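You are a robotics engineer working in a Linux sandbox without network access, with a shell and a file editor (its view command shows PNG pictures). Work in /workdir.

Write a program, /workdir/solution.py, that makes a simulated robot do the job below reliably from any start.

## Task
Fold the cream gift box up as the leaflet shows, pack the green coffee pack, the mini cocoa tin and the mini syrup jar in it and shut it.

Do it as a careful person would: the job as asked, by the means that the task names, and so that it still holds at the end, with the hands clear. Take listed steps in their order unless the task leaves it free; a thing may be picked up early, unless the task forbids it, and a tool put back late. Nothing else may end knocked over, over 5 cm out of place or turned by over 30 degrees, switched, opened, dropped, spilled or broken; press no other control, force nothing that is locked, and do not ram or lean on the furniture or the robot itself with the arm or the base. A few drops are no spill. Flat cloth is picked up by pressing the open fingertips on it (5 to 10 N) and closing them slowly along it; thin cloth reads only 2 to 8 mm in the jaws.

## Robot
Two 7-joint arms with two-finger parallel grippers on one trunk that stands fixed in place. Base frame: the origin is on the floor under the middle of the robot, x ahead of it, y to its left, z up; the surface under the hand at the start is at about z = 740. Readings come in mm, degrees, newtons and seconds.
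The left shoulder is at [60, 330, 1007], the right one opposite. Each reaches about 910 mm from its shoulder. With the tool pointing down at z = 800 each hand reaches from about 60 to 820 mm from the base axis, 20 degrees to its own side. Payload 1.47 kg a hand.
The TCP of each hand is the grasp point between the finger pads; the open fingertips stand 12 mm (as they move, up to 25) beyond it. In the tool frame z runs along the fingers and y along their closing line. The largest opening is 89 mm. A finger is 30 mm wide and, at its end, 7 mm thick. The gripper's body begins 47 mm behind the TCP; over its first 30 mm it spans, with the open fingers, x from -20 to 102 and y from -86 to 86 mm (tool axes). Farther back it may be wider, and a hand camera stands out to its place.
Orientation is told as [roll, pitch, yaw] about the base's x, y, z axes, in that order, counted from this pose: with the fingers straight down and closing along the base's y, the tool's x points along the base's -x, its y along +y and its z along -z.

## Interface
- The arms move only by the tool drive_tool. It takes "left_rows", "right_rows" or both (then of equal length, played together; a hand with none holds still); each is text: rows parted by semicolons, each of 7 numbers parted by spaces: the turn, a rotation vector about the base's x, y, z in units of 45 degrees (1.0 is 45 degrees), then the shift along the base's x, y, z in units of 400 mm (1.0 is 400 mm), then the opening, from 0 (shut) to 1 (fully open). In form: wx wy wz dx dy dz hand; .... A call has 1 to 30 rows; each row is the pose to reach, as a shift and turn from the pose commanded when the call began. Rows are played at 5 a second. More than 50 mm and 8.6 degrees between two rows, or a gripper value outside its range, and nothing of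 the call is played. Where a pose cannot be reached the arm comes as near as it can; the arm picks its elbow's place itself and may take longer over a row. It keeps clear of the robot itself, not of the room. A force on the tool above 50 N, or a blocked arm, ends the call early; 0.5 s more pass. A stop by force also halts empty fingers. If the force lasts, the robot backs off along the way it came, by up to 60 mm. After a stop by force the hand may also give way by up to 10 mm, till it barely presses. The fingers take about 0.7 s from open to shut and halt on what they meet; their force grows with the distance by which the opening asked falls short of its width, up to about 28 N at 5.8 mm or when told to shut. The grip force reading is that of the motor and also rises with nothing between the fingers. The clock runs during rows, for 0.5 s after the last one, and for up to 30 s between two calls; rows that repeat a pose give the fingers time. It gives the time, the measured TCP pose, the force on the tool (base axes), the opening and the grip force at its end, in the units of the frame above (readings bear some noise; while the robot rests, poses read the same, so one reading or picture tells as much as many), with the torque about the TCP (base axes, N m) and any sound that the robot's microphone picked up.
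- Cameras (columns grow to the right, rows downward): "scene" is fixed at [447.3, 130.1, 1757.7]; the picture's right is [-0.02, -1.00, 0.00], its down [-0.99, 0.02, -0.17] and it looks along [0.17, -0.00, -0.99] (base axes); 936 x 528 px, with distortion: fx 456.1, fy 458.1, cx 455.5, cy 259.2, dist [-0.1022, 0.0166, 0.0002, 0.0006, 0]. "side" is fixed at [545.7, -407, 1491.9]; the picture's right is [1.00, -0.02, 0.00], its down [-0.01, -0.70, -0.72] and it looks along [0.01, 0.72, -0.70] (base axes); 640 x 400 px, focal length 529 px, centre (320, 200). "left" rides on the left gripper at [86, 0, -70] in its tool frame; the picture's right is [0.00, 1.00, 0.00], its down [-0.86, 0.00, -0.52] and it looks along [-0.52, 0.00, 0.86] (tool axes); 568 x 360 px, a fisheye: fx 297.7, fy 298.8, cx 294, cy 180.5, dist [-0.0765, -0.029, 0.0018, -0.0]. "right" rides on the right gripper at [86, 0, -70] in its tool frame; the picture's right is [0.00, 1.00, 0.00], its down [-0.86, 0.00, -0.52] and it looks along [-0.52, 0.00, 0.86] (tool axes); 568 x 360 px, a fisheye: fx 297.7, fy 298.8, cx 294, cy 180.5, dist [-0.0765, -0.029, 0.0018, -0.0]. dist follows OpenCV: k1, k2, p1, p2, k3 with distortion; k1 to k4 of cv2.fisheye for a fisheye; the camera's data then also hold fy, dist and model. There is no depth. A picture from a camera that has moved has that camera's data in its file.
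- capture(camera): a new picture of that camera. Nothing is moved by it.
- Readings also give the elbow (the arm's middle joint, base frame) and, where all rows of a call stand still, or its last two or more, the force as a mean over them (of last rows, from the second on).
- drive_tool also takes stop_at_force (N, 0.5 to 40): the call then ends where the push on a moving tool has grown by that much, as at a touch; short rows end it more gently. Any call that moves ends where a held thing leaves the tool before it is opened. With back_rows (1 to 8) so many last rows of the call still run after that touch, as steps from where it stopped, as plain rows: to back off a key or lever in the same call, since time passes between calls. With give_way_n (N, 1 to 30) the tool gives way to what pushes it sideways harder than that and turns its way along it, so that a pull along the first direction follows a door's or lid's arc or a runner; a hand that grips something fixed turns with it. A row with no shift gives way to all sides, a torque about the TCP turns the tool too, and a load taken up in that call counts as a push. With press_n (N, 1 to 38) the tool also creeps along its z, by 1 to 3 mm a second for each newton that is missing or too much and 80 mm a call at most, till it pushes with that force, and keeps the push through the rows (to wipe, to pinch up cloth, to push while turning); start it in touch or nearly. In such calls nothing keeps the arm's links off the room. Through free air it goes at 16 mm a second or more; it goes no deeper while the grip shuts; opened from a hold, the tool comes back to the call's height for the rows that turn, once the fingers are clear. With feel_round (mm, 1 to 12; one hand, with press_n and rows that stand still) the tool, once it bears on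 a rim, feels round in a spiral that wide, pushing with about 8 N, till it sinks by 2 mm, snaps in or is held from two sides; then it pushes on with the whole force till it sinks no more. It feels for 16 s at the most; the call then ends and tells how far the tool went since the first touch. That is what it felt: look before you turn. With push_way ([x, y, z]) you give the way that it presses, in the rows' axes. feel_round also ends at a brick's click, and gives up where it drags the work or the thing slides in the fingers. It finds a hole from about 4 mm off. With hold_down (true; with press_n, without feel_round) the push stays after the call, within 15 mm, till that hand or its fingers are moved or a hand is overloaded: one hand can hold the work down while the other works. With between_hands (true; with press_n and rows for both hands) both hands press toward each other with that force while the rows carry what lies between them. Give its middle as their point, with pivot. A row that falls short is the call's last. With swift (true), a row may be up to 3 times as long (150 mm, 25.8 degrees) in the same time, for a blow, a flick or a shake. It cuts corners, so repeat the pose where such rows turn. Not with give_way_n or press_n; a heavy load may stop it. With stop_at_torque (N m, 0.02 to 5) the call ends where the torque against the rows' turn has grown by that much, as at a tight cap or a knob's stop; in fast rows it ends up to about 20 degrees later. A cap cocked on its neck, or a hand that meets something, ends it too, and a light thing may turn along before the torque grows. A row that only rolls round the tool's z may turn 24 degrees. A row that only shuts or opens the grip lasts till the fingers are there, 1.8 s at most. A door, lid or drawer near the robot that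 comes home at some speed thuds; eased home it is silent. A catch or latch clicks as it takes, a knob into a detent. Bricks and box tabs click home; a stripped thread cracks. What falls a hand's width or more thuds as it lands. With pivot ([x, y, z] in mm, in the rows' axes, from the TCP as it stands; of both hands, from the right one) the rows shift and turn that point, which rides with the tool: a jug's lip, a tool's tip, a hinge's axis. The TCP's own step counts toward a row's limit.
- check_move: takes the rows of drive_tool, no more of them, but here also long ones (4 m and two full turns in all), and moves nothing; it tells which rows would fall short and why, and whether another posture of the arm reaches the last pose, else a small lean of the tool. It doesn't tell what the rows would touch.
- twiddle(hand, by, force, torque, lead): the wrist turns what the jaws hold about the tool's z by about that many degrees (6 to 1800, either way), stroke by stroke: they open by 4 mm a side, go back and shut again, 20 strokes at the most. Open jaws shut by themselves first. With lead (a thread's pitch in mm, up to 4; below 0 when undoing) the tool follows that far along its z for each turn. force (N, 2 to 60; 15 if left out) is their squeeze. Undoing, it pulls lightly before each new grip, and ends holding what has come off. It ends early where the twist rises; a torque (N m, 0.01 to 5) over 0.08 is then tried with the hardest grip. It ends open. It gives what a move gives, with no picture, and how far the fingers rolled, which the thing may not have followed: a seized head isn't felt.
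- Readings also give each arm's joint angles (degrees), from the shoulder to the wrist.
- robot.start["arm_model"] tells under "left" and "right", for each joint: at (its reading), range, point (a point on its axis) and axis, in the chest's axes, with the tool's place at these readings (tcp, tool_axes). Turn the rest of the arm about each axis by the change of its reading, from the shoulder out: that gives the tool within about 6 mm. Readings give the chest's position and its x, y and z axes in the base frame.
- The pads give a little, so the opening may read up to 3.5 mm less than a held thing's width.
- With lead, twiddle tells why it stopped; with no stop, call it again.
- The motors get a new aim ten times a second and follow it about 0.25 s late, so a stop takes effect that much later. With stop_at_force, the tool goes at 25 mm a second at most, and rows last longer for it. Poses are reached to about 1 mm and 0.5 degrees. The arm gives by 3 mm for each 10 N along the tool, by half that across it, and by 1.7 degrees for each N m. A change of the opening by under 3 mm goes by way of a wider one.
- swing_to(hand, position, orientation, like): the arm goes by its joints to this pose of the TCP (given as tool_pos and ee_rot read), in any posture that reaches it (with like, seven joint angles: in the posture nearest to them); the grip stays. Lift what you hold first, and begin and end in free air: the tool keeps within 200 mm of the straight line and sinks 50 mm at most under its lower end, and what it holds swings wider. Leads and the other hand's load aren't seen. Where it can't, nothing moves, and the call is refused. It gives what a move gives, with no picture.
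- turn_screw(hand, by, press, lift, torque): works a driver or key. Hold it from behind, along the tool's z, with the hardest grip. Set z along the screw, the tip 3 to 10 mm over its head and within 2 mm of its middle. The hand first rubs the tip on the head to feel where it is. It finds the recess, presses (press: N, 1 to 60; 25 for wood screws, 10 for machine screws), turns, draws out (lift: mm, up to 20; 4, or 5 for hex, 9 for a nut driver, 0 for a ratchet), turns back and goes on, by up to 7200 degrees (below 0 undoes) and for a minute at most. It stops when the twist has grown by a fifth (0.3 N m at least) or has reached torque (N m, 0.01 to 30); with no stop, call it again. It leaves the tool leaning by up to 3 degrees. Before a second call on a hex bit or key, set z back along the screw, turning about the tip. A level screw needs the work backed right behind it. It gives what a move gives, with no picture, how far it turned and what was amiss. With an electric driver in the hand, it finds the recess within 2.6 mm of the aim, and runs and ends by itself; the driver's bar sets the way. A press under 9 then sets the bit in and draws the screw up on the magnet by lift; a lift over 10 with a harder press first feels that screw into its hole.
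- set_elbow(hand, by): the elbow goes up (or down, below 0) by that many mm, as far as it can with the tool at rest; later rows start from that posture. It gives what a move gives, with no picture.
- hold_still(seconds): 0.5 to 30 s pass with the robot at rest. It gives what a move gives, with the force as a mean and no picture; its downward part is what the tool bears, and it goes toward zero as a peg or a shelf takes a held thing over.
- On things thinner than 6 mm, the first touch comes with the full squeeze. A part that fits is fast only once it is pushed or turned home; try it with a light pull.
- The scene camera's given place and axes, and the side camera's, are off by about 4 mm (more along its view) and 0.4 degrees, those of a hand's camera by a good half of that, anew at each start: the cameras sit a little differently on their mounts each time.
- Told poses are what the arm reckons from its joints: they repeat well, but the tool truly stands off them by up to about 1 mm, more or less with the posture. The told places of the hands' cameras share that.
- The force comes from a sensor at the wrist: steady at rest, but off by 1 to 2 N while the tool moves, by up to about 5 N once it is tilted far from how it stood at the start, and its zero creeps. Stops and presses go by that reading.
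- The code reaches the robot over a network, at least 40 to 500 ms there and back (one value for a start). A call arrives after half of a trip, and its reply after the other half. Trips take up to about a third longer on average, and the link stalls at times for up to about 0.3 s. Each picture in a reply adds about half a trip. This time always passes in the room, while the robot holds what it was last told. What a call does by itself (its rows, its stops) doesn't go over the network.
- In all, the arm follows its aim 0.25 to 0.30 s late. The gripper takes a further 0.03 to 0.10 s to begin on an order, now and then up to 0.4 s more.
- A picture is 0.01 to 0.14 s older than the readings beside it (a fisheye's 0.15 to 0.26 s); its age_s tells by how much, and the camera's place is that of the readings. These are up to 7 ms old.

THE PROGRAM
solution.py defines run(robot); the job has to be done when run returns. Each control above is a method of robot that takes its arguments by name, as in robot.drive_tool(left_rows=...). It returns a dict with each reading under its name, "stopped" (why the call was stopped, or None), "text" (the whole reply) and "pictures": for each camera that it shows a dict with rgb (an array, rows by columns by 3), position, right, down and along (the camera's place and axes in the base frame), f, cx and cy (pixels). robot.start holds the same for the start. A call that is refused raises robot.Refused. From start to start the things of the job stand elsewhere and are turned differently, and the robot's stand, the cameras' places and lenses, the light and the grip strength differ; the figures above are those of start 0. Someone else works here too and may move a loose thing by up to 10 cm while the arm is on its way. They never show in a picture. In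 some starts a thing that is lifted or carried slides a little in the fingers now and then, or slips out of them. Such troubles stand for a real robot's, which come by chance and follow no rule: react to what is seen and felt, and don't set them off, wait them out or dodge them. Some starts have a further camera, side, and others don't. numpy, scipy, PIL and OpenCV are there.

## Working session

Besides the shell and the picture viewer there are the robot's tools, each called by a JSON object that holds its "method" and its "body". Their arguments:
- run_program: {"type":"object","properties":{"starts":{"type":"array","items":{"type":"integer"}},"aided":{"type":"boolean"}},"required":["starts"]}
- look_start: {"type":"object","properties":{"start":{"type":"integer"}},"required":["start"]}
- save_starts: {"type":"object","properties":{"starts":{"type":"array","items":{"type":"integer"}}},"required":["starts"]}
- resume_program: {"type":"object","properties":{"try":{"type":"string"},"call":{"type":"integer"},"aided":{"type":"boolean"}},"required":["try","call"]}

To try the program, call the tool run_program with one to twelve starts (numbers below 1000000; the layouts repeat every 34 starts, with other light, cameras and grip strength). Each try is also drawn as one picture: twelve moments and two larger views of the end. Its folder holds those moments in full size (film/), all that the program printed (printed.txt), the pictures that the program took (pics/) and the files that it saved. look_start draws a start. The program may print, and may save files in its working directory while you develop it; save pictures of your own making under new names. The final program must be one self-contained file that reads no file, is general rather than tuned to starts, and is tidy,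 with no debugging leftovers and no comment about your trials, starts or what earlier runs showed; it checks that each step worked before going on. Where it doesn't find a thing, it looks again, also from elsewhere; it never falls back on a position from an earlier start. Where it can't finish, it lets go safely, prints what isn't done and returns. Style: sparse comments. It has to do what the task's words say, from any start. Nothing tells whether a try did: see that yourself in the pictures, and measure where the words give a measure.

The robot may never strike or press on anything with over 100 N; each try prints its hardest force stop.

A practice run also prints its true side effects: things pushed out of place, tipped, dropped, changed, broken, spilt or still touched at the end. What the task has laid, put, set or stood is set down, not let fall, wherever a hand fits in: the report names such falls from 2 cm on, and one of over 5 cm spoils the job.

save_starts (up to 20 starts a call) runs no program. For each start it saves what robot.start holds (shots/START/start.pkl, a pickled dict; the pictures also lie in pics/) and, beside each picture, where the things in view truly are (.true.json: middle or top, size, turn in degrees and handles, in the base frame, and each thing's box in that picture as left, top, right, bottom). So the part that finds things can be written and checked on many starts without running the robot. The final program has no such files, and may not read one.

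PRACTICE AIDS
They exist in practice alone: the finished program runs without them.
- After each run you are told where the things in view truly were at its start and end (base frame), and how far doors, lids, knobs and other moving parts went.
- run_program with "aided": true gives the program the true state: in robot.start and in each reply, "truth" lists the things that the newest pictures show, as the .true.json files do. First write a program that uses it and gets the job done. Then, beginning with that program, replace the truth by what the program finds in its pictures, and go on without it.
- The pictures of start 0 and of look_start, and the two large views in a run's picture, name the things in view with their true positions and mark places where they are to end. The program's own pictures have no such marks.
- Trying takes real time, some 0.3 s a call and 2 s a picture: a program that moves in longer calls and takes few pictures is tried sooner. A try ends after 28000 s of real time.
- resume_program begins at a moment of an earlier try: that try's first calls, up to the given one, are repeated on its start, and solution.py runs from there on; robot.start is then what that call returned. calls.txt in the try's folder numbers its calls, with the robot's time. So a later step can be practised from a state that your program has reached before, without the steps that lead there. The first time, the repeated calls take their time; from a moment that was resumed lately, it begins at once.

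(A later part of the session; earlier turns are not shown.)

{"method": "run_program", "body": {"starts": [247,248,249,250,251,253,254,255,256,257,258,279]}}

```text
start 247: the program ran to its end; ended at 698 s after 439 calls; force stops 0; side effects: none; picture: runs/107_start247/film.png
truly, at the start (base frame, mm): cream gift box middle [592.0, 122.0, 741.0], turned -61.0 degrees; green coffee pack middle [820.0, 325.0, 756.0], turned -173.0 degrees; cream gift box inside top [595.0, 124.0, 743.0], turned -61.0 degrees; mini cocoa tin middle [670.0, 469.0, 758.0], turned 106.0 degrees; mini syrup jar middle [556.0, 424.0, 760.0], turned 48.0 degrees; cream gift box right front ear middle [580.0, -13.0, 741.0], turned to -0.0 degrees (shut 90.0, open 0.0); cream gift box front wall middle [525.0, 85.0, 741.0], turned to 0.0 degrees (shut 90.0, open 0.0); cream gift box right outer wall middle [649.0, 18.0, 741.0], turned to -0.0 degrees (shut 90.0, open 0.0); cream gift box right wall top middle [663.0, -8.0, 741.0], turned to -0.0 degrees (shut 90.0, open 0.0); cream gift box right inner wall middle [677.0, -32.0, 741.0], turned to 0.0 degrees (shut 90.0, open 0.0); cream gift box right back ear middle [712.0, 60.0, 741.0], turned to 0.0 degrees (shut 90.0, open 0.0); cream gift box back wall middle [659.0, 159.0, 741.0], turned to -0.0 degrees (shut 90.0, open 0.0); cream gift box left inner wall middle [507.0, 276.0, 741.0], turned to -0.0 degrees (shut 90.0, open 0.0); cream gift box left front ear middle [471.0, 183.0, 741.0], turned to -0.0 degrees (shut 90.0, open 0.0); cream gift box left wall top middle [520.0, 251.0, 741.0], turned to -0.0 degrees (shut 90.0, open 0.0); cream gift box left outer wall middle [534.0, 226.0, 741.0], turned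 to -0.0 degrees (shut 90.0, open 0.0)
truly, at the end (base frame, mm): cream gift box middle [529.0, 23.0, 741.0], turned -90.0 degrees; green coffee pack middle [534.0, -24.0, 759.0], turned 90.0 degrees; cream gift box inside top [533.0, 23.0, 743.0], turned -90.0 degrees; mini cocoa tin middle [555.0, 30.0, 761.0], turned 45.0 degrees; mini syrup jar middle [517.0, 69.0, 763.0], turned 11.0 degrees; cream gift box left wall top middle [530.0, 113.0, 793.0], turned to 90.3 degrees (shut 90.0, open 0.0); cream gift box left front ear middle [498.0, 113.0, 768.0], turned to 89.4 degrees (shut 90.0, open 0.0); cream gift box left outer wall middle [530.0, 116.0, 767.0], turned to 89.4 degrees (shut 90.0, open 0.0); cream gift box left lid wing middle [529.0, 105.0, 774.0], turned to 88.6 degrees (shut 90.0, open 0.0); cream gift box left inner wall middle [529.0, 109.0, 768.0], turned to 88.9 degrees (shut 90.0, open 0.0); cream gift box left back ear middle [558.0, 113.0, 765.0], turned to 89.4 degrees (shut 90.0, open 0.0); cream gift box tuck flap middle [480.0, 23.0, 770.0], turned to 90.1 degrees (shut 90.0, open 0.0); cream gift box front wall middle [475.0, 23.0, 767.0], turned to 84.0 degrees (shut 90.0, open 0.0); cream gift box lid middle [529.0, 23.0, 792.0], turned to 88.7 degrees (shut 90.0, open 0.0); cream gift box right wall top middle [529.0, -67.0, 792.0], turned to 92.3 degrees (shut 90.0, open 0.0); cream gift box right front ear middle [497.0, -67.0, 768.0], turned to 89.4 degrees (shut 90.0, open 0.0)
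truly, parts that move: cream gift box right front ear turns from 90 (shut) to 0 (open) degrees: -0 at the start, -0 to 159.9 on the way, 89.4 at the end; cream gift box front wall turns from 90 (shut) to 0 (open) degrees: 0 at the start, 0 to 91.7 on the way, 84 at the end; cream gift box right outer wall turns from 90 (shut) to 0 (open) degrees: -0 at the start, -0 to 90.5 on the way, 89.4 at the end; cream gift box right wall top turns from 90 (shut) to 0 (open) degrees: -0 at the start, -0 to 95 on the way, 92.3 at the end; cream gift box right inner wall turns from 90 (shut) to 0 (open) degrees: 0 at the start, 0 to 108.5 on the way, 86.9 at the end; cream gift box right back ear turns from 90 (shut) to 0 (open) degrees: 0 at the start, -0.8 to 150 on the way, 89.4 at the end; cream gift box back wall turns from 90 (shut) to 0 (open) degrees: -0 at the start, -0.1 to 140.5 on the way, 91.5 at the end; cream gift box left inner wall turns from 90 (shut) to 0 (open) degrees: -0 at the start, -0 to 108.2 on the way, 88.9 at the end
Trouble in the step "pack the syrup jar": the syrup jar slipped out of the fingers
The box is folded, packed and shut.

start 248: the program ran to its end; ended at 794 s after 409 calls; force stops 0; side effects: none; picture: runs/107_start248/film.png
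truly, at the start (base frame, mm): cream gift box middle [538.0, 111.0, 741.0], turned -101.0 degrees; green coffee pack middle [530.0, 480.0, 756.0], turned -97.0 degrees; cream gift box inside top [541.0, 110.0, 743.0], turned -101.0 degrees; mini cocoa tin middle [765.0, 465.0, 758.0], turned -54.0 degrees; mini syrup jar middle [472.0, 405.0, 760.0], turned 14.0 degrees; cream gift box right front ear middle [441.0, 16.0, 741.0], turned to -0.0 degrees (shut 90.0, open 0.0); cream gift box front wall middle [462.0, 126.0, 741.0], turned to 0.0 degrees (shut 90.0, open 0.0); cream gift box right outer wall middle [514.0, -6.0, 741.0], turned to -0.0 degrees (shut 90.0, open 0.0); cream gift box right wall top middle [508.0, -34.0, 741.0], turned to -0.0 degrees (shut 90.0, open 0.0); cream gift box right inner wall middle [503.0, -61.0, 741.0], turned to 0.0 degrees (shut 90.0, open 0.0); cream gift box right back ear middle [589.0, -14.0, 741.0], turned to 0.0 degrees (shut 90.0, open 0.0); cream gift box back wall middle [613.0, 96.0, 741.0], turned to -0.0 degrees (shut 90.0, open 0.0); cream gift box left front ear middle [486.0, 236.0, 741.0], turned to -0.0 degrees (shut 90.0, open 0.0); cream gift box left outer wall middle [561.0, 228.0, 741.0], turned to -0.0 degrees (shut 90.0, open 0.0); cream gift box right lid wing middle [668.0, -18.0, 741.0], turned to 0.0 degrees (shut 90.0, open 0.0); cream gift box lid middle [687.0, 81.0, 741.0], turned to -0.0 degrees (shut 90.0, open 0.0)
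truly, at the end (base frame, mm): cream gift box middle [471.0, 14.0, 741.0], turned -90.0 degrees; cream gift box inside top [475.0, 14.0, 743.0], turned -90.0 degrees; mini cocoa tin middle [494.0, 22.0, 761.0], turned -115.0 degrees; mini syrup jar middle [459.0, 57.0, 763.0], turned -15.0 degrees; cream gift box left wall top middle [470.0, 104.0, 792.0], turned to 90.7 degrees (shut 90.0, open 0.0); cream gift box left front ear middle [438.0, 104.0, 768.0], turned to 89.4 degrees (shut 90.0, open 0.0); cream gift box left outer wall middle [470.0, 107.0, 767.0], turned to 89.4 degrees (shut 90.0, open 0.0); cream gift box left lid wing middle [470.0, 95.0, 773.0], turned to 90.9 degrees (shut 90.0, open 0.0); cream gift box left inner wall middle [470.0, 100.0, 768.0], turned to 88.4 degrees (shut 90.0, open 0.0); cream gift box left back ear middle [499.0, 104.0, 765.0], turned to 89.4 degrees (shut 90.0, open 0.0); cream gift box tuck flap middle [422.0, 13.0, 769.0], turned to 89.7 degrees (shut 90.0, open 0.0); cream gift box lid middle [471.0, 14.0, 792.0], turned to 89.3 degrees (shut 90.0, open 0.0); cream gift box front wall middle [417.0, 13.0, 767.0], turned to 84.1 degrees (shut 90.0, open 0.0); cream gift box right wall top middle [472.0, -76.0, 792.0], turned to 92.6 degrees (shut 90.0, open 0.0); cream gift box right front ear middle [440.0, -77.0, 768.0], turned to 89.4 degrees (shut 90.0, open 0.0); cream gift box right outer wall middle [472.0, -80.0, 767.0], turned to 89.4 degrees (shut 90.0, open 0.0)
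truly, parts that move: cream gift box right front ear turns from 90 (shut) to 0 (open) degrees: -0 at the start, -0 to 152.9 on the way, 89.4 at the end; cream gift box front wall turns from 90 (shut) to 0 (open) degrees: 0 at the start, 0 to 91.3 on the way, 84.1 at the end; cream gift box right outer wall turns from 90 (shut) to 0 (open) degrees: -0 at the start, -0 to 90.5 on the way, 89.4 at the end; cream gift box right wall top turns from 90 (shut) to 0 (open) degrees: -0 at the start, -0 to 95.1 on the way, 92.6 at the end; cream gift box right inner wall turns from 90 (shut) to 0 (open) degrees: 0 at the start, 0 to 109.2 on the way, 86.6 at the end; cream gift box right back ear turns from 90 (shut) to 0 (open) degrees: 0 at the start, -0.8 to 149.4 on the way, 89.4 at the end; cream gift box back wall turns from 90 (shut) to 0 (open) degrees: -0 at the start, -0 to 139.5 on the way, 91.5 at the end; cream gift box left front ear turns from 90 (shut) to 0 (open) degrees: -0 at the start, -0 to 154.3 on the way, 89.4 at the end
The box is folded, packed and shut.

start 249: the program ran to its end; ended at 713 s after 417 calls; force stops 0; side effects: none; picture: runs/107_start249/film.png
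truly, at the start (base frame, mm): cream gift box middle [490.0, 14.0, 741.0], turned 142.0 degrees; green coffee pack middle [601.0, 379.0, 756.0], turned 5.0 degrees; cream gift box inside top [487.0, 11.0, 743.0], turned 142.0 degrees; mini cocoa tin middle [376.0, 337.0, 758.0], turned -2.0 degrees; mini syrup jar middle [477.0, 388.0, 760.0], turned 118.0 degrees; cream gift box back wall middle [442.0, -47.0, 741.0], turned to -0.0 degrees (shut 90.0, open 0.0); cream gift box front wall middle [537.0, 75.0, 741.0], turned to 0.0 degrees (shut 90.0, open 0.0); cream gift box right back ear middle [355.0, 24.0, 741.0], turned to 0.0 degrees (shut 90.0, open 0.0); cream gift box right outer wall middle [396.0, 87.0, 741.0], turned to -0.0 degrees (shut 90.0, open 0.0); cream gift box lid middle [396.0, -106.0, 741.0], turned to -0.0 degrees (shut 90.0, open 0.0); cream gift box left back ear middle [531.0, -115.0, 741.0], turned to 0.0 degrees (shut 90.0, open 0.0); cream gift box left outer wall middle [583.0, -59.0, 741.0], turned to -0.0 degrees (shut 90.0, open 0.0); cream gift box right wall top middle [373.0, 105.0, 741.0], turned to 0.0 degrees (shut 90.0, open 0.0); cream gift box right front ear middle [448.0, 143.0, 741.0], turned to -0.0 degrees (shut 90.0, open 0.0); cream gift box right lid wing middle [316.0, -45.0, 741.0], turned to 0.0 degrees (shut 90.0, open 0.0); cream gift box left wall top middle [606.0, -77.0, 741.0], turned to -0.0 degrees (shut 90.0, open 0.0)
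truly, at the end (base frame, mm): cream gift box middle [446.0, -30.0, 741.0], turned -90.0 degrees; green coffee pack middle [450.0, -76.0, 759.0], turned -90.0 degrees; cream gift box inside top [450.0, -30.0, 743.0], turned -90.0 degrees; mini cocoa tin middle [469.0, -21.0, 761.0], turned -34.0 degrees; mini syrup jar middle [435.0, 16.0, 763.0], turned 58.0 degrees; cream gift box left wall top middle [446.0, 61.0, 793.0], turned to 90.5 degrees (shut 90.0, open 0.0); cream gift box left front ear middle [414.0, 60.0, 768.0], turned to 89.4 degrees (shut 90.0, open 0.0); cream gift box left outer wall middle [446.0, 64.0, 767.0], turned to 89.4 degrees (shut 90.0, open 0.0); cream gift box right wall top middle [447.0, -120.0, 792.0], turned to 92.5 degrees (shut 90.0, open 0.0); cream gift box left lid wing middle [445.0, 52.0, 773.0], turned to 89.9 degrees (shut 90.0, open 0.0); cream gift box left inner wall middle [446.0, 57.0, 768.0], turned to 88.7 degrees (shut 90.0, open 0.0); cream gift box right front ear middle [415.0, -120.0, 768.0], turned to 89.4 degrees (shut 90.0, open 0.0); cream gift box left back ear middle [474.0, 61.0, 765.0], turned to 89.4 degrees (shut 90.0, open 0.0); cream gift box right outer wall middle [447.0, -123.0, 767.0], turned to 89.4 degrees (shut 90.0, open 0.0); cream gift box right lid wing middle [446.0, -112.0, 773.0], turned to 89.8 degrees (shut 90.0, open 0.0); cream gift box right inner wall middle [447.0, -116.0, 768.0], turned to 86.7 degrees (shut 90.0, open 0.0)
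truly, parts that move: cream gift box back wall turns from 90 (shut) to 0 (open) degrees: -0 at the start, -0.1 to 139.7 on the way, 91.5 at the end; cream gift box front wall turns from 90 (shut) to 0 (open) degrees: 0 at the start, 0 to 91.7 on the way, 84.1 at the end; cream gift box right back ear turns from 90 (shut) to 0 (open) degrees: 0 at the start, -0.8 to 148.7 on the way, 89.4 at the end; cream gift box right outer wall turns from 90 (shut) to 0 (open) degrees: -0 at the start, -0 to 90.5 on the way, 89.4 at the end; cream gift box lid turns from 90 (shut) to 0 (open) degrees: -0 at the start, -0 to 89.4 on the way, 89.4 at the end; cream gift box left back ear turns from 90 (shut) to 0 (open) degrees: 0 at the start, -5.1 to 153.7 on the way, 89.4 at the end; cream gift box left outer wall turns from 90 (shut) to 0 (open) degrees: -0 at the start, -0 to 90.5 on the way, 89.4 at the end; cream gift box right wall top turns from 90 (shut) to 0 (open) degrees: 0 at the start, 0 to 95.1 on the way, 92.5 at the end
The box is folded, packed and shut.

start 250: the program ran to its end; ended at 715 s after 428 calls; force stops 0; side effects: none; picture: runs/107_start250/film.png
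truly, at the start (base frame, mm): cream gift box middle [653.0, 137.0, 741.0], turned 75.0 degrees; green coffee pack middle [706.0, 441.0, 756.0], turned -105.0 degrees; cream gift box inside top [649.0, 138.0, 743.0], turned 75.0 degrees; mini cocoa tin middle [465.0, 423.0, 758.0], turned -19.0 degrees; mini syrup jar middle [430.0, 334.0, 760.0], turned -180.0 degrees; cream gift box left lid wing middle [479.0, 81.0, 741.0], turned to 0.0 degrees (shut 90.0, open 0.0); cream gift box left back ear middle [551.0, 49.0, 741.0], turned to 0.0 degrees (shut 90.0, open 0.0); cream gift box lid middle [506.0, 178.0, 741.0], turned to -0.0 degrees (shut 90.0, open 0.0); cream gift box left wall top middle [614.0, -5.0, 741.0], turned to -0.0 degrees (shut 90.0, open 0.0); cream gift box left inner wall middle [607.0, -32.0, 741.0], turned to 0.0 degrees (shut 90.0, open 0.0); cream gift box left outer wall middle [622.0, 23.0, 741.0], turned to -0.0 degrees (shut 90.0, open 0.0); cream gift box tuck flap middle [437.0, 197.0, 741.0], turned to -0.0 degrees (shut 90.0, open 0.0); cream gift box back wall middle [579.0, 158.0, 741.0], turned to -0.0 degrees (shut 90.0, open 0.0); cream gift box left front ear middle [697.0, 9.0, 741.0], turned to -0.0 degrees (shut 90.0, open 0.0); cream gift box right lid wing middle [532.0, 275.0, 741.0], turned to 0.0 degrees (shut 90.0, open 0.0); cream gift box right back ear middle [610.0, 266.0, 741.0], turned to 0.0 degrees (shut 90.0, open 0.0)
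truly, at the end (base frame, mm): cream gift box middle [462.0, 17.0, 741.0], turned -89.0 degrees; green coffee pack middle [466.0, -29.0, 759.0], turned -89.0 degrees; cream gift box inside top [466.0, 17.0, 743.0], turned -89.0 degrees; mini cocoa tin middle [485.0, 29.0, 761.0], turned -51.0 degrees; mini syrup jar middle [447.0, 63.0, 763.0], turned 149.0 degrees; cream gift box left wall top middle [461.0, 107.0, 792.0], turned to 91.2 degrees (shut 90.0, open 0.0); cream gift box left front ear middle [429.0, 107.0, 768.0], turned to 89.4 degrees (shut 90.0, open 0.0); cream gift box left outer wall middle [461.0, 111.0, 767.0], turned to 89.4 degrees (shut 90.0, open 0.0); cream gift box left lid wing middle [461.0, 100.0, 774.0], turned to 89.1 degrees (shut 90.0, open 0.0); cream gift box left inner wall middle [461.0, 104.0, 768.0], turned to 88.0 degrees (shut 90.0, open 0.0); cream gift box left back ear middle [490.0, 108.0, 765.0], turned to 89.4 degrees (shut 90.0, open 0.0); cream gift box lid middle [463.0, 17.0, 792.0], turned to 88.9 degrees (shut 90.0, open 0.0); cream gift box tuck flap middle [413.0, 16.0, 770.0], turned to 90.0 degrees (shut 90.0, open 0.0); cream gift box front wall middle [408.0, 16.0, 767.0], turned to 84.1 degrees (shut 90.0, open 0.0); cream gift box right wall top middle [464.0, -73.0, 792.0], turned to 92.8 degrees (shut 90.0, open 0.0); cream gift box right front ear middle [432.0, -73.0, 768.0], turned to 89.4 degrees (shut 90.0, open 0.0)
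truly, parts that move: cream gift box left lid wing turns from 90 (shut) to 0 (open) degrees: 0 at the start, 0 to 172 on the way, 89.1 at the end; cream gift box left back ear turns from 90 (shut) to 0 (open) degrees: 0 at the start, -5.9 to 150.7 on the way, 89.4 at the end; cream gift box lid turns from 90 (shut) to 0 (open) degrees: -0 at the start, -0.6 to 88.9 on the way, 88.9 at the end; cream gift box left wall top turns from 90 (shut) to 0 (open) degrees: -0 at the start, -0 to 98.2 on the way, 91.2 at the end; cream gift box left inner wall turns from 90 (shut) to 0 (open) degrees: 0 at the start, 0 to 108.8 on the way, 88 at the end; cream gift box left outer wall turns from 90 (shut) to 0 (open) degrees: -0 at the start, -0 to 90.5 on the way, 89.4 at the end; cream gift box tuck flap turns from 90 (shut) to 0 (open) degrees: -0 at the start, -4 to 108 on the way, 90 at the end; cream gift box back wall turns from 90 (shut) to 0 (open) degrees: -0 at the start, -0.1 to 140.3 on the way, 91.5 at the end
The box is folded, packed and shut.

start 251: the program ran to its end; ended at 733 s after 428 calls; force stops 0; side effects: none; picture: runs/107_start251/film.png
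truly, at the start (base frame, mm): cream gift box middle [594.0, 99.0, 741.0], turned 115.0 degrees; green coffee pack middle [654.0, 330.0, 756.0], turned -50.0 degrees; cream gift box inside top [590.0, 97.0, 743.0], turned 115.0 degrees; mini cocoa tin middle [713.0, 419.0, 758.0], turned -176.0 degrees; mini syrup jar middle [550.0, 344.0, 760.0], turned -11.0 degrees; cream gift box left back ear middle [573.0, -35.0, 741.0], turned to 0.0 degrees (shut 90.0, open 0.0); cream gift box left lid wing middle [497.0, -57.0, 741.0], turned to 0.0 degrees (shut 90.0, open 0.0); cream gift box back wall middle [524.0, 66.0, 741.0], turned to -0.0 degrees (shut 90.0, open 0.0); cream gift box lid middle [456.0, 34.0, 741.0], turned to -0.0 degrees (shut 90.0, open 0.0); cream gift box left outer wall middle [644.0, -9.0, 741.0], turned to -0.0 degrees (shut 90.0, open 0.0); cream gift box left wall top middle [656.0, -35.0, 741.0], turned to -0.0 degrees (shut 90.0, open 0.0); cream gift box left inner wall middle [668.0, -60.0, 741.0], turned to -0.0 degrees (shut 90.0, open 0.0); cream gift box tuck flap middle [390.0, 4.0, 741.0], turned to -0.0 degrees (shut 90.0, open 0.0); cream gift box left front ear middle [710.0, 29.0, 741.0], turned to -0.0 degrees (shut 90.0, open 0.0); cream gift box right lid wing middle [412.0, 125.0, 741.0], turned to 0.0 degrees (shut 90.0, open 0.0); cream gift box front wall middle [663.0, 131.0, 741.0], turned to 0.0 degrees (shut 90.0, open 0.0)
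truly, at the end (base frame, mm): cream gift box middle [471.0, -34.0, 741.0], turned -88.0 degrees; green coffee pack middle [480.0, -83.0, 759.0], turned -87.0 degrees; cream gift box inside top [475.0, -34.0, 743.0], turned -88.0 degrees; mini cocoa tin middle [498.0, -27.0, 761.0], turned 127.0 degrees; mini syrup jar middle [457.0, 8.0, 763.0], turned -39.0 degrees; cream gift box left wall top middle [467.0, 56.0, 792.0], turned to 90.9 degrees (shut 90.0, open 0.0); cream gift box left front ear middle [435.0, 55.0, 768.0], turned to 89.4 degrees (shut 90.0, open 0.0); cream gift box right wall top middle [474.0, -124.0, 792.0], turned to 92.6 degrees (shut 90.0, open 0.0); cream gift box left outer wall middle [467.0, 59.0, 767.0], turned to 89.4 degrees (shut 90.0, open 0.0); cream gift box right front ear middle [442.0, -126.0, 768.0], turned to 89.4 degrees (shut 90.0, open 0.0); cream gift box left lid wing middle [467.0, 48.0, 774.0], turned to 90.0 degrees (shut 90.0, open 0.0); cream gift box left inner wall middle [467.0, 52.0, 768.0], turned to 88.3 degrees (shut 90.0, open 0.0); cream gift box right outer wall middle [474.0, -128.0, 767.0], turned to 89.4 degrees (shut 90.0, open 0.0); cream gift box left back ear middle [495.0, 57.0, 765.0], turned to 89.4 degrees (shut 90.0, open 0.0); cream gift box right lid wing middle [473.0, -116.0, 774.0], turned to 89.8 degrees (shut 90.0, open 0.0); cream gift box right inner wall middle [474.0, -121.0, 767.0], turned to 86.6 degrees (shut 90.0, open 0.0)
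truly, parts that move: cream gift box left back ear turns from 90 (shut) to 0 (open) degrees: 0 at the start, -5.1 to 148.5 on the way, 89.4 at the end; cream gift box left lid wing turns from 90 (shut) to 0 (open) degrees: 0 at the start, 0 to 172 on the way, 90 at the end; cream gift box back wall turns from 90 (shut) to 0 (open) degrees: -0 at the start, -0 to 139.7 on the way, 91.5 at the end; cream gift box lid turns from 90 (shut) to 0 (open) degrees: -0 at the start, -0.5 to 89 on the way, 88.9 at the end; cream gift box left outer wall turns from 90 (shut) to 0 (open) degrees: -0 at the start, -0 to 90.5 on the way, 89.4 at the end; cream gift box left wall top turns from 90 (shut) to 0 (open) degrees: -0 at the start, -0 to 98.1 on the way, 90.9 at the end; cream gift box left inner wall turns from 90 (shut) to 0 (open) degrees: -0 at the start, -0 to 100.9 on the way, 88.3 at the end; cream gift box tuck flap turns from 90 (shut) to 0 (open) degrees: -0 at the start, -5.4 to 107.8 on the way, 90 at the end
Trouble in the step "shut the lid": it found no way there; nothing moved
The box is folded, packed and shut.

start 253: the program ran to its end; ended at 803 s after 490 calls; force stops 0; side effects: none; picture: runs/107_start253/film.png
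truly, at the start (base frame, mm): cream gift box middle [579.0, 92.0, 741.0], turned -86.0 degrees; green coffee pack middle [585.0, 418.0, 756.0], turned 99.0 degrees; cream gift box inside top [583.0, 92.0, 743.0], turned -86.0 degrees; mini cocoa tin middle [487.0, 328.0, 758.0], turned 180.0 degrees; mini syrup jar middle [650.0, 289.0, 760.0], turned -99.0 degrees; cream gift box right front ear middle [512.0, -25.0, 741.0], turned to -0.0 degrees (shut 90.0, open 0.0); cream gift box right outer wall middle [588.0, -27.0, 741.0], turned to -0.0 degrees (shut 90.0, open 0.0); cream gift box right wall top middle [590.0, -55.0, 741.0], turned to -0.0 degrees (shut 90.0, open 0.0); cream gift box front wall middle [503.0, 86.0, 741.0], turned to 0.0 degrees (shut 90.0, open 0.0); cream gift box right inner wall middle [592.0, -83.0, 741.0], turned to 0.0 degrees (shut 90.0, open 0.0); cream gift box right back ear middle [663.0, -14.0, 741.0], turned to 0.0 degrees (shut 90.0, open 0.0); cream gift box back wall middle [656.0, 98.0, 741.0], turned to -0.0 degrees (shut 90.0, open 0.0); cream gift box left front ear middle [495.0, 198.0, 741.0], turned to -0.0 degrees (shut 90.0, open 0.0); cream gift box left inner wall middle [566.0, 267.0, 741.0], turned to 0.0 degrees (shut 90.0, open 0.0); cream gift box left outer wall middle [570.0, 211.0, 741.0], turned to -0.0 degrees (shut 90.0, open 0.0); cream gift box right lid wing middle [739.0, 3.0, 741.0], turned to 0.0 degrees (shut 90.0, open 0.0)
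truly, at the end (base frame, mm): cream gift box middle [477.0, -37.0, 741.0], turned -90.0 degrees; green coffee pack middle [474.0, -85.0, 759.0], turned -91.0 degrees; cream gift box inside top [481.0, -38.0, 743.0], turned -90.0 degrees; mini cocoa tin middle [503.0, -30.0, 761.0], turned 147.0 degrees; mini syrup jar middle [463.0, 5.0, 763.0], turned -128.0 degrees; cream gift box left wall top middle [478.0, 53.0, 793.0], turned to 90.4 degrees (shut 90.0, open 0.0); cream gift box left front ear middle [446.0, 53.0, 768.0], turned to 89.4 degrees (shut 90.0, open 0.0); cream gift box right wall top middle [477.0, -128.0, 792.0], turned to 91.7 degrees (shut 90.0, open 0.0); cream gift box right front ear middle [445.0, -127.0, 768.0], turned to 89.4 degrees (shut 90.0, open 0.0); cream gift box left outer wall middle [478.0, 56.0, 767.0], turned to 89.4 degrees (shut 90.0, open 0.0); cream gift box left lid wing middle [477.0, 45.0, 774.0], turned to 89.5 degrees (shut 90.0, open 0.0); cream gift box left inner wall middle [478.0, 49.0, 768.0], turned to 88.8 degrees (shut 90.0, open 0.0); cream gift box right outer wall middle [477.0, -131.0, 767.0], turned to 89.4 degrees (shut 90.0, open 0.0); cream gift box right lid wing middle [476.0, -120.0, 774.0], turned to 89.4 degrees (shut 90.0, open 0.0); cream gift box right inner wall middle [477.0, -124.0, 768.0], turned to 87.5 degrees (shut 90.0, open 0.0); cream gift box left back ear middle [507.0, 52.0, 765.0], turned to 89.4 degrees (shut 90.0, open 0.0)
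truly, parts that move: cream gift box right front ear turns from 90 (shut) to 0 (open) degrees: -0 at the start, -0 to 151.3 on the way, 89.4 at the end; cream gift box right outer wall turns from 90 (shut) to 0 (open) degrees: -0 at the start, -0 to 90.5 on the way, 89.4 at the end; cream gift box right wall top turns from 90 (shut) to 0 (open) degrees: -0 at the start, -0 to 94.7 on the way, 91.7 at the end; cream gift box front wall turns from 90 (shut) to 0 (open) degrees: 0 at the start, 0 to 91.7 on the way, 83.9 at the end; cream gift box right inner wall turns from 90 (shut) to 0 (open) degrees: 0 at the start, 0 to 108.6 on the way, 87.5 at the end; cream gift box right back ear turns from 90 (shut) to 0 (open) degrees: 0 at the start, -0.7 to 150.1 on the way, 89.4 at the end; cream gift box back wall turns from 90 (shut) to 0 (open) degrees: -0 at the start, -0 to 139.6 on the way, 91.5 at the end; cream gift box left front ear turns from 90 (shut) to 0 (open) degrees: -0 at the start, -0 to 152.5 on the way, 89.4 at the end
Trouble in the step "lock the left wall": the crease of the front is not bent enough
The box is folded, packed and shut.

start 254: the program ran to its end; ended at 739 s after 449 calls; force stops 1, the hardest at 50 N; side effects: none; picture: runs/107_start254/film.png
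truly, at the start (base frame, mm): cream gift box middle [517.0, 154.0, 741.0], turned -72.0 degrees; green coffee pack middle [702.0, 373.0, 756.0], turned 104.0 degrees; cream gift box inside top [521.0, 155.0, 743.0], turned -72.0 degrees; mini cocoa tin middle [512.0, 516.0, 758.0], turned -168.0 degrees; mini syrup jar middle [414.0, 390.0, 760.0], turned 118.0 degrees; cream gift box right wall top middle [562.0, 13.0, 741.0], turned to -0.0 degrees (shut 90.0, open 0.0); cream gift box right outer wall middle [553.0, 41.0, 741.0], turned to -0.0 degrees (shut 90.0, open 0.0); cream gift box right inner wall middle [571.0, -13.0, 741.0], turned to 0.0 degrees (shut 90.0, open 0.0); cream gift box right front ear middle [479.0, 24.0, 741.0], turned to -0.0 degrees (shut 90.0, open 0.0); cream gift box right back ear middle [623.0, 70.0, 741.0], turned to 0.0 degrees (shut 90.0, open 0.0); cream gift box front wall middle [444.0, 130.0, 741.0], turned to 0.0 degrees (shut 90.0, open 0.0); cream gift box back wall middle [590.0, 178.0, 741.0], turned to -0.0 degrees (shut 90.0, open 0.0); cream gift box right lid wing middle [694.0, 105.0, 741.0], turned to 0.0 degrees (shut 90.0, open 0.0); cream gift box lid middle [662.0, 201.0, 741.0], turned to -0.0 degrees (shut 90.0, open 0.0); cream gift box left front ear middle [410.0, 237.0, 741.0], turned to -0.0 degrees (shut 90.0, open 0.0); cream gift box left outer wall middle [480.0, 267.0, 741.0], turned to -0.0 degrees (shut 90.0, open 0.0)
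truly, at the end (base frame, mm): cream gift box middle [465.0, 62.0, 741.0], turned -90.0 degrees; green coffee pack middle [467.0, 13.0, 759.0], turned 90.0 degrees; cream gift box inside top [469.0, 62.0, 743.0], turned -90.0 degrees; mini cocoa tin middle [489.0, 68.0, 761.0], turned 131.0 degrees; mini syrup jar middle [449.0, 104.0, 763.0], turned 77.0 degrees; cream gift box left wall top middle [465.0, 152.0, 793.0], turned to 90.4 degrees (shut 90.0, open 0.0); cream gift box left front ear middle [433.0, 152.0, 768.0], turned to 89.4 degrees (shut 90.0, open 0.0); cream gift box left lid wing middle [464.0, 144.0, 775.0], turned to 89.3 degrees (shut 90.0, open 0.0); cream gift box left outer wall middle [465.0, 155.0, 767.0], turned to 89.4 degrees (shut 90.0, open 0.0); cream gift box left inner wall middle [465.0, 148.0, 768.0], turned to 88.8 degrees (shut 90.0, open 0.0); cream gift box left back ear middle [493.0, 152.0, 765.0], turned to 89.4 degrees (shut 90.0, open 0.0); cream gift box tuck flap middle [416.0, 61.0, 771.0], turned to 90.6 degrees (shut 90.0, open 0.0); cream gift box lid middle [465.0, 62.0, 793.0], turned to 88.1 degrees (shut 90.0, open 0.0); cream gift box front wall middle [411.0, 61.0, 767.0], turned to 84.0 degrees (shut 90.0, open 0.0); cream gift box back wall middle [516.0, 62.0, 767.0], turned to 91.5 degrees (shut 90.0, open 0.0); cream gift box right wall top middle [465.0, -29.0, 792.0], turned to 92.3 degrees (shut 90.0, open 0.0)
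truly, parts that move: cream gift box right wall top turns from 90 (shut) to 0 (open) degrees: -0 at the start, -0 to 94.8 on the way, 92.3 at the end; cream gift box right outer wall turns from 90 (shut) to 0 (open) degrees: -0 at the start, -0 to 90.5 on the way, 89.4 at the end; cream gift box right inner wall turns from 90 (shut) to 0 (open) degrees: 0 at the start, 0 to 101.1 on the way, 86.8 at the end; cream gift box right front ear turns from 90 (shut) to 0 (open) degrees: -0 at the start, -0 to 148.9 on the way, 89.4 at the end; cream gift box right back ear turns from 90 (shut) to 0 (open) degrees: 0 at the start, -0.7 to 151.5 on the way, 89.4 at the end; cream gift box front wall turns from 90 (shut) to 0 (open) degrees: 0 at the start, 0 to 91.5 on the way, 84 at the end; cream gift box back wall turns from 90 (shut) to 0 (open) degrees: -0 at the start, -0 to 140 on the way, 91.5 at the end; cream gift box right lid wing turns from 90 (shut) to 0 (open) degrees: 0 at the start, -1.3 to 172 on the way, 89.6 at the end
Trouble in the step "raise the front wall": a move was stopped: stopped in row 12 (left hand): the force on the tool passed its limit at 50 N (the readings are from after the stop); the commanded pose is now the measured one
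Trouble in the step "pack the syrup jar": the syrup jar is not in the fingers: they read 0.0 mm
The box is folded, packed and shut.

start 255: the program ran to its end; ended at 765 s after 415 calls; force stops 0; side effects: none; picture: runs/107_start255/film.png
truly, at the start (base frame, mm): cream gift box middle [502.0, 100.0, 741.0], turned -84.0 degrees; green coffee pack middle [743.0, 273.0, 756.0], turned -160.0 degrees; cream gift box inside top [506.0, 100.0, 743.0], turned -84.0 degrees; mini cocoa tin middle [524.0, 349.0, 758.0], turned -66.0 degrees; mini syrup jar middle [644.0, 319.0, 760.0], turned -5.0 degrees; cream gift box right front ear middle [439.0, -20.0, 741.0], turned to -0.0 degrees (shut 90.0, open 0.0); cream gift box right outer wall middle [515.0, -19.0, 741.0], turned to -0.0 degrees (shut 90.0, open 0.0); cream gift box right wall top middle [518.0, -47.0, 741.0], turned to 0.0 degrees (shut 90.0, open 0.0); cream gift box front wall middle [425.0, 91.0, 741.0], turned to -0.0 degrees (shut 90.0, open 0.0); cream gift box left inner wall middle [482.0, 274.0, 741.0], turned to 0.0 degrees (shut 90.0, open 0.0); cream gift box right inner wall middle [521.0, -75.0, 741.0], turned to 0.0 degrees (shut 90.0, open 0.0); cream gift box right back ear middle [589.0, -3.0, 741.0], turned to 0.0 degrees (shut 90.0, open 0.0); cream gift box left wall top middle [485.0, 247.0, 741.0], turned to 0.0 degrees (shut 90.0, open 0.0); cream gift box back wall middle [578.0, 108.0, 741.0], turned to -0.0 degrees (shut 90.0, open 0.0); cream gift box left outer wall middle [488.0, 218.0, 741.0], turned to -0.0 degrees (shut 90.0, open 0.0); cream gift box left front ear middle [414.0, 203.0, 741.0], turned to -0.0 degrees (shut 90.0, open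 0.0)
truly, at the end (base frame, mm): cream gift box middle [475.0, -39.0, 741.0], turned -89.0 degrees; green coffee pack middle [480.0, -86.0, 759.0], turned 91.0 degrees; cream gift box inside top [479.0, -39.0, 743.0], turned -89.0 degrees; mini cocoa tin middle [498.0, -30.0, 761.0], turned -100.0 degrees; mini syrup jar middle [459.0, 6.0, 763.0], turned -35.0 degrees; cream gift box left wall top middle [474.0, 52.0, 793.0], turned to 90.3 degrees (shut 90.0, open 0.0); cream gift box left front ear middle [442.0, 51.0, 768.0], turned to 89.4 degrees (shut 90.0, open 0.0); cream gift box right wall top middle [476.0, -129.0, 792.0], turned to 92.0 degrees (shut 90.0, open 0.0); cream gift box right front ear middle [444.0, -129.0, 768.0], turned to 89.4 degrees (shut 90.0, open 0.0); cream gift box left outer wall middle [474.0, 55.0, 767.0], turned to 89.4 degrees (shut 90.0, open 0.0); cream gift box left lid wing middle [474.0, 43.0, 773.0], turned to 90.2 degrees (shut 90.0, open 0.0); cream gift box left inner wall middle [474.0, 48.0, 768.0], turned to 88.9 degrees (shut 90.0, open 0.0); cream gift box right outer wall middle [476.0, -132.0, 767.0], turned to 89.4 degrees (shut 90.0, open 0.0); cream gift box right lid wing middle [475.0, -121.0, 773.0], turned to 89.8 degrees (shut 90.0, open 0.0); cream gift box right inner wall middle [475.0, -125.0, 768.0], turned to 87.1 degrees (shut 90.0, open 0.0); cream gift box left back ear middle [502.0, 52.0, 765.0], turned to 89.4 degrees (shut 90.0, open 0.0)
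truly, parts that move: cream gift box right front ear turns from 90 (shut) to 0 (open) degrees: -0 at the start, -0 to 147.1 on the way, 89.4 at the end; cream gift box right outer wall turns from 90 (shut) to 0 (open) degrees: -0 at the start, -0 to 90.5 on the way, 89.4 at the end; cream gift box right wall top turns from 90 (shut) to 0 (open) degrees: 0 at the start, 0 to 94.7 on the way, 92 at the end; cream gift box front wall turns from 90 (shut) to 0 (open) degrees: -0 at the start, -0 to 91.5 on the way, 84 at the end; cream gift box left inner wall turns from 90 (shut) to 0 (open) degrees: 0 at the start, 0 to 108.9 on the way, 88.9 at the end; cream gift box right inner wall turns from 90 (shut) to 0 (open) degrees: 0 at the start, 0 to 109.6 on the way, 87.1 at the end; cream gift box right back ear turns from 90 (shut) to 0 (open) degrees: 0 at the start, -0.7 to 149.8 on the way, 89.4 at the end; cream gift box left wall top turns from 90 (shut) to 0 (open) degrees: 0 at the start, 0 to 98.1 on the way, 90.3 at the end
The box is folded, packed and shut.

start 256: the program ran to its end; ended at 620 s after 389 calls; force stops 0; side effects: none; picture: runs/107_start256/film.png
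truly, at the start (base frame, mm): cream gift box middle [376.0, 193.0, 741.0], turned -69.0 degrees; green coffee pack middle [614.0, 387.0, 756.0], turned 28.0 degrees; cream gift box inside top [380.0, 195.0, 743.0], turned -69.0 degrees; mini cocoa tin middle [432.0, 447.0, 758.0], turned 6.0 degrees; mini syrup jar middle [657.0, 233.0, 760.0], turned -80.0 degrees; cream gift box left inner wall middle [312.0, 357.0, 741.0], turned to -0.0 degrees (shut 90.0, open 0.0); cream gift box left wall top middle [322.0, 331.0, 741.0], turned to -0.0 degrees (shut 90.0, open 0.0); cream gift box left outer wall middle [333.0, 304.0, 741.0], turned to -0.0 degrees (shut 90.0, open 0.0); cream gift box left front ear middle [265.0, 270.0, 741.0], turned to -0.0 degrees (shut 90.0, open 0.0); cream gift box left back ear middle [406.0, 325.0, 741.0], turned to 0.0 degrees (shut 90.0, open 0.0); cream gift box right inner wall middle [441.0, 29.0, 741.0], turned to 0.0 degrees (shut 90.0, open 0.0); cream gift box right wall top middle [430.0, 55.0, 741.0], turned to -0.0 degrees (shut 90.0, open 0.0); cream gift box right outer wall middle [420.0, 82.0, 741.0], turned to -0.0 degrees (shut 90.0, open 0.0); cream gift box left lid wing middle [482.0, 342.0, 741.0], turned to 0.0 degrees (shut 90.0, open 0.0); cream gift box right back ear middle [488.0, 116.0, 741.0], turned to 0.0 degrees (shut 90.0, open 0.0); cream gift box front wall middle [305.0, 165.0, 741.0], turned to 0.0 degrees (shut 90.0, open 0.0)
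truly, at the end (base frame, mm): cream gift box middle [460.0, -33.0, 741.0], turned -89.0 degrees; green coffee pack middle [463.0, -80.0, 759.0], turned -89.0 degrees; cream gift box inside top [464.0, -32.0, 743.0], turned -89.0 degrees; mini cocoa tin middle [483.0, -25.0, 761.0], turned -80.0 degrees; mini syrup jar middle [445.0, 12.0, 763.0], turned -109.0 degrees; cream gift box left wall top middle [459.0, 58.0, 792.0], turned to 91.3 degrees (shut 90.0, open 0.0); cream gift box left front ear middle [427.0, 57.0, 768.0], turned to 89.4 degrees (shut 90.0, open 0.0); cream gift box left outer wall middle [458.0, 61.0, 767.0], turned to 89.4 degrees (shut 90.0, open 0.0); cream gift box right wall top middle [461.0, -123.0, 792.0], turned to 92.9 degrees (shut 90.0, open 0.0); cream gift box left lid wing middle [458.0, 50.0, 774.0], turned to 89.3 degrees (shut 90.0, open 0.0); cream gift box left inner wall middle [459.0, 54.0, 768.0], turned to 87.9 degrees (shut 90.0, open 0.0); cream gift box right front ear middle [430.0, -123.0, 768.0], turned to 89.4 degrees (shut 90.0, open 0.0); cream gift box left back ear middle [487.0, 58.0, 765.0], turned to 89.4 degrees (shut 90.0, open 0.0); cream gift box right outer wall middle [461.0, -126.0, 767.0], turned to 89.4 degrees (shut 90.0, open 0.0); cream gift box right lid wing middle [461.0, -115.0, 774.0], turned to 89.1 degrees (shut 90.0, open 0.0); cream gift box right inner wall middle [461.0, -119.0, 767.0], turned to 86.3 degrees (shut 90.0, open 0.0)
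truly, parts that move: cream gift box left inner wall turns from 90 (shut) to 0 (open) degrees: -0 at the start, -0 to 108.5 on the way, 87.9 at the end; cream gift box left wall top turns from 90 (shut) to 0 (open) degrees: -0 at the start, -0 to 98.1 on the way, 91.3 at the end; cream gift box left outer wall turns from 90 (shut) to 0 (open) degrees: -0 at the start, -0 to 90.5 on the way, 89.4 at the end; cream gift box left front ear turns from 90 (shut) to 0 (open) degrees: -0 at the start, -0 to 155.4 on the way, 89.4 at the end; cream gift box left back ear turns from 90 (shut) to 0 (open) degrees: 0 at the start, -6.1 to 152.2 on the way, 89.4 at the end; cream gift box right inner wall turns from 90 (shut) to 0 (open) degrees: 0 at the start, 0 to 108.6 on the way, 86.3 at the end; cream gift box right wall top turns from 90 (shut) to 0 (open) degrees: -0 at the start, -0 to 95.2 on the way, 92.9 at the end; cream gift box right outer wall turns from 90 (shut) to 0 (open) degrees: -0 at the start, -0 to 90.5 on the way, 89.4 at the end
The box is folded, packed and shut.

start 257: the program ran to its end; ended at 789 s after 423 calls; force stops 0; side effects: none; picture: runs/107_start257/film.png
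truly, at the start (base frame, mm): cream gift box middle [580.0, 211.0, 741.0], turned -98.0 degrees; green coffee pack middle [652.0, 534.0, 756.0], turned -42.0 degrees; cream gift box inside top [584.0, 210.0, 743.0], turned -98.0 degrees; mini cocoa tin middle [545.0, 525.0, 758.0], turned -31.0 degrees; mini syrup jar middle [538.0, 446.0, 760.0], turned 15.0 degrees; cream gift box right front ear middle [491.0, 109.0, 741.0], turned to -0.0 degrees (shut 90.0, open 0.0); cream gift box right inner wall middle [557.0, 36.0, 741.0], turned to 0.0 degrees (shut 90.0, open 0.0); cream gift box right wall top middle [561.0, 64.0, 741.0], turned to -0.0 degrees (shut 90.0, open 0.0); cream gift box right outer wall middle [565.0, 93.0, 741.0], turned to -0.0 degrees (shut 90.0, open 0.0); cream gift box front wall middle [504.0, 221.0, 741.0], turned to 0.0 degrees (shut 90.0, open 0.0); cream gift box left front ear middle [520.0, 332.0, 741.0], turned to -0.0 degrees (shut 90.0, open 0.0); cream gift box right back ear middle [641.0, 90.0, 741.0], turned to 0.0 degrees (shut 90.0, open 0.0); cream gift box back wall middle [657.0, 201.0, 741.0], turned to -0.0 degrees (shut 90.0, open 0.0); cream gift box left inner wall middle [603.0, 385.0, 741.0], turned to 0.0 degrees (shut 90.0, open 0.0); cream gift box left wall top middle [600.0, 357.0, 741.0], turned to -0.0 degrees (shut 90.0, open 0.0); cream gift box left outer wall middle [596.0, 329.0, 741.0], turned to -0.0 degrees (shut 90.0, open 0.0)
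truly, at the end (base frame, mm): cream gift box middle [470.0, 68.0, 741.0], turned -90.0 degrees; green coffee pack middle [473.0, 19.0, 759.0], turned -93.0 degrees; mini cocoa tin middle [493.0, 76.0, 761.0], turned -91.0 degrees; mini syrup jar middle [455.0, 113.0, 763.0], turned -16.0 degrees; cream gift box left wall top middle [471.0, 158.0, 792.0], turned to 91.2 degrees (shut 90.0, open 0.0); cream gift box left front ear middle [439.0, 158.0, 768.0], turned to 89.4 degrees (shut 90.0, open 0.0); cream gift box left lid wing middle [470.0, 150.0, 774.0], turned to 89.9 degrees (shut 90.0, open 0.0); cream gift box left outer wall middle [471.0, 162.0, 767.0], turned to 89.4 degrees (shut 90.0, open 0.0); cream gift box left inner wall middle [471.0, 155.0, 768.0], turned to 87.9 degrees (shut 90.0, open 0.0); cream gift box left back ear middle [499.0, 158.0, 765.0], turned to 89.4 degrees (shut 90.0, open 0.0); cream gift box tuck flap middle [421.0, 68.0, 770.0], turned to 90.0 degrees (shut 90.0, open 0.0); cream gift box front wall middle [416.0, 68.0, 767.0], turned to 84.3 degrees (shut 90.0, open 0.0); cream gift box lid middle [470.0, 68.0, 792.0], turned to 89.0 degrees (shut 90.0, open 0.0); cream gift box back wall middle [521.0, 68.0, 767.0], turned to 91.5 degrees (shut 90.0, open 0.0); cream gift box right wall top middle [470.0, -22.0, 792.0], turned to 93.1 degrees (shut 90.0, open 0.0); cream gift box right lid wing middle [469.0, -14.0, 774.0], turned to 90.3 degrees (shut 90.0, open 0.0)
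truly, parts that move: cream gift box right front ear turns from 90 (shut) to 0 (open) degrees: -0 at the start, -0 to 149.3 on the way, 89.4 at the end; cream gift box right inner wall turns from 90 (shut) to 0 (open) degrees: 0 at the start, 0 to 108.5 on the way, 86.1 at the end; cream gift box right wall top turns from 90 (shut) to 0 (open) degrees: -0 at the start, -0 to 95.3 on the way, 93.1 at the end; cream gift box right outer wall turns from 90 (shut) to 0 (open) degrees: -0 at the start, -0 to 90.5 on the way, 89.4 at the end; cream gift box front wall turns from 90 (shut) to 0 (open) degrees: 0 at the start, 0 to 91.5 on the way, 84.3 at the end; cream gift box left front ear turns from 90 (shut) to 0 (open) degrees: -0 at the start, -0 to 151.4 on the way, 89.4 at the end; cream gift box right back ear turns from 90 (shut) to 0 (open) degrees: 0 at the start, -0.8 to 149.1 on the way, 89.4 at the end; cream gift box back wall turns from 90 (shut) to 0 (open) degrees: -0 at the start, -0.1 to 140.2 on the way, 91.5 at the end
Trouble in the step "pack the syrup jar": the syrup jar is not in the fingers: they read 0.0 mm
The box is folded, packed and shut.

start 258: the program ran to its end; ended at 783 s after 417 calls; force stops 0; side effects: none; picture: runs/107_start258/film.png
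truly, at the start (base frame, mm): cream gift box middle [489.0, 233.0, 741.0], turned -70.0 degrees; green coffee pack middle [724.0, 505.0, 756.0], turned -91.0 degrees; cream gift box inside top [493.0, 234.0, 743.0], turned -70.0 degrees; mini cocoa tin middle [449.0, 559.0, 758.0], turned -128.0 degrees; mini syrup jar middle [541.0, 556.0, 760.0], turned -9.0 degrees; cream gift box right front ear middle [457.0, 101.0, 741.0], turned to -0.0 degrees (shut 90.0, open 0.0); cream gift box right wall top middle [540.0, 94.0, 741.0], turned to -0.0 degrees (shut 90.0, open 0.0); cream gift box right outer wall middle [530.0, 121.0, 741.0], turned to -0.0 degrees (shut 90.0, open 0.0); cream gift box right inner wall middle [550.0, 68.0, 741.0], turned to 0.0 degrees (shut 90.0, open 0.0); cream gift box front wall middle [417.0, 206.0, 741.0], turned to 0.0 degrees (shut 90.0, open 0.0); cream gift box right back ear middle [599.0, 154.0, 741.0], turned to 0.0 degrees (shut 90.0, open 0.0); cream gift box back wall middle [562.0, 259.0, 741.0], turned to -0.0 degrees (shut 90.0, open 0.0); cream gift box right lid wing middle [668.0, 191.0, 741.0], turned to 0.0 degrees (shut 90.0, open 0.0); cream gift box left inner wall middle [429.0, 398.0, 741.0], turned to 0.0 degrees (shut 90.0, open 0.0); cream gift box left front ear middle [380.0, 312.0, 741.0], turned to -0.0 degrees (shut 90.0, open 0.0); cream gift box left wall top middle [439.0, 372.0, 741.0], turned to -0.0 degrees (shut 90.0, open 0.0)
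truly, at the end (base frame, mm): cream gift box middle [475.0, 84.0, 741.0], turned -91.0 degrees; green coffee pack middle [477.0, 33.0, 759.0], turned 88.0 degrees; cream gift box inside top [479.0, 84.0, 743.0], turned -91.0 degrees; mini cocoa tin middle [496.0, 93.0, 761.0], turned -155.0 degrees; mini syrup jar middle [459.0, 131.0, 763.0], turned -39.0 degrees; cream gift box left wall top middle [477.0, 174.0, 792.0], turned to 91.3 degrees (shut 90.0, open 0.0); cream gift box left front ear middle [445.0, 175.0, 768.0], turned to 89.4 degrees (shut 90.0, open 0.0); cream gift box left lid wing middle [476.0, 166.0, 774.0], turned to 90.1 degrees (shut 90.0, open 0.0); cream gift box left outer wall middle [477.0, 178.0, 767.0], turned to 89.4 degrees (shut 90.0, open 0.0); cream gift box left inner wall middle [477.0, 171.0, 768.0], turned to 87.9 degrees (shut 90.0, open 0.0); cream gift box left back ear middle [506.0, 174.0, 765.0], turned to 89.4 degrees (shut 90.0, open 0.0); cream gift box tuck flap middle [426.0, 85.0, 770.0], turned to 90.1 degrees (shut 90.0, open 0.0); cream gift box front wall middle [421.0, 85.0, 767.0], turned to 84.2 degrees (shut 90.0, open 0.0); cream gift box lid middle [476.0, 84.0, 792.0], turned to 88.9 degrees (shut 90.0, open 0.0); cream gift box back wall middle [526.0, 83.0, 767.0], turned to 91.5 degrees (shut 90.0, open 0.0); cream gift box right wall top middle [474.0, -6.0, 792.0], turned to 93.0 degrees (shut 90.0, open 0.0)
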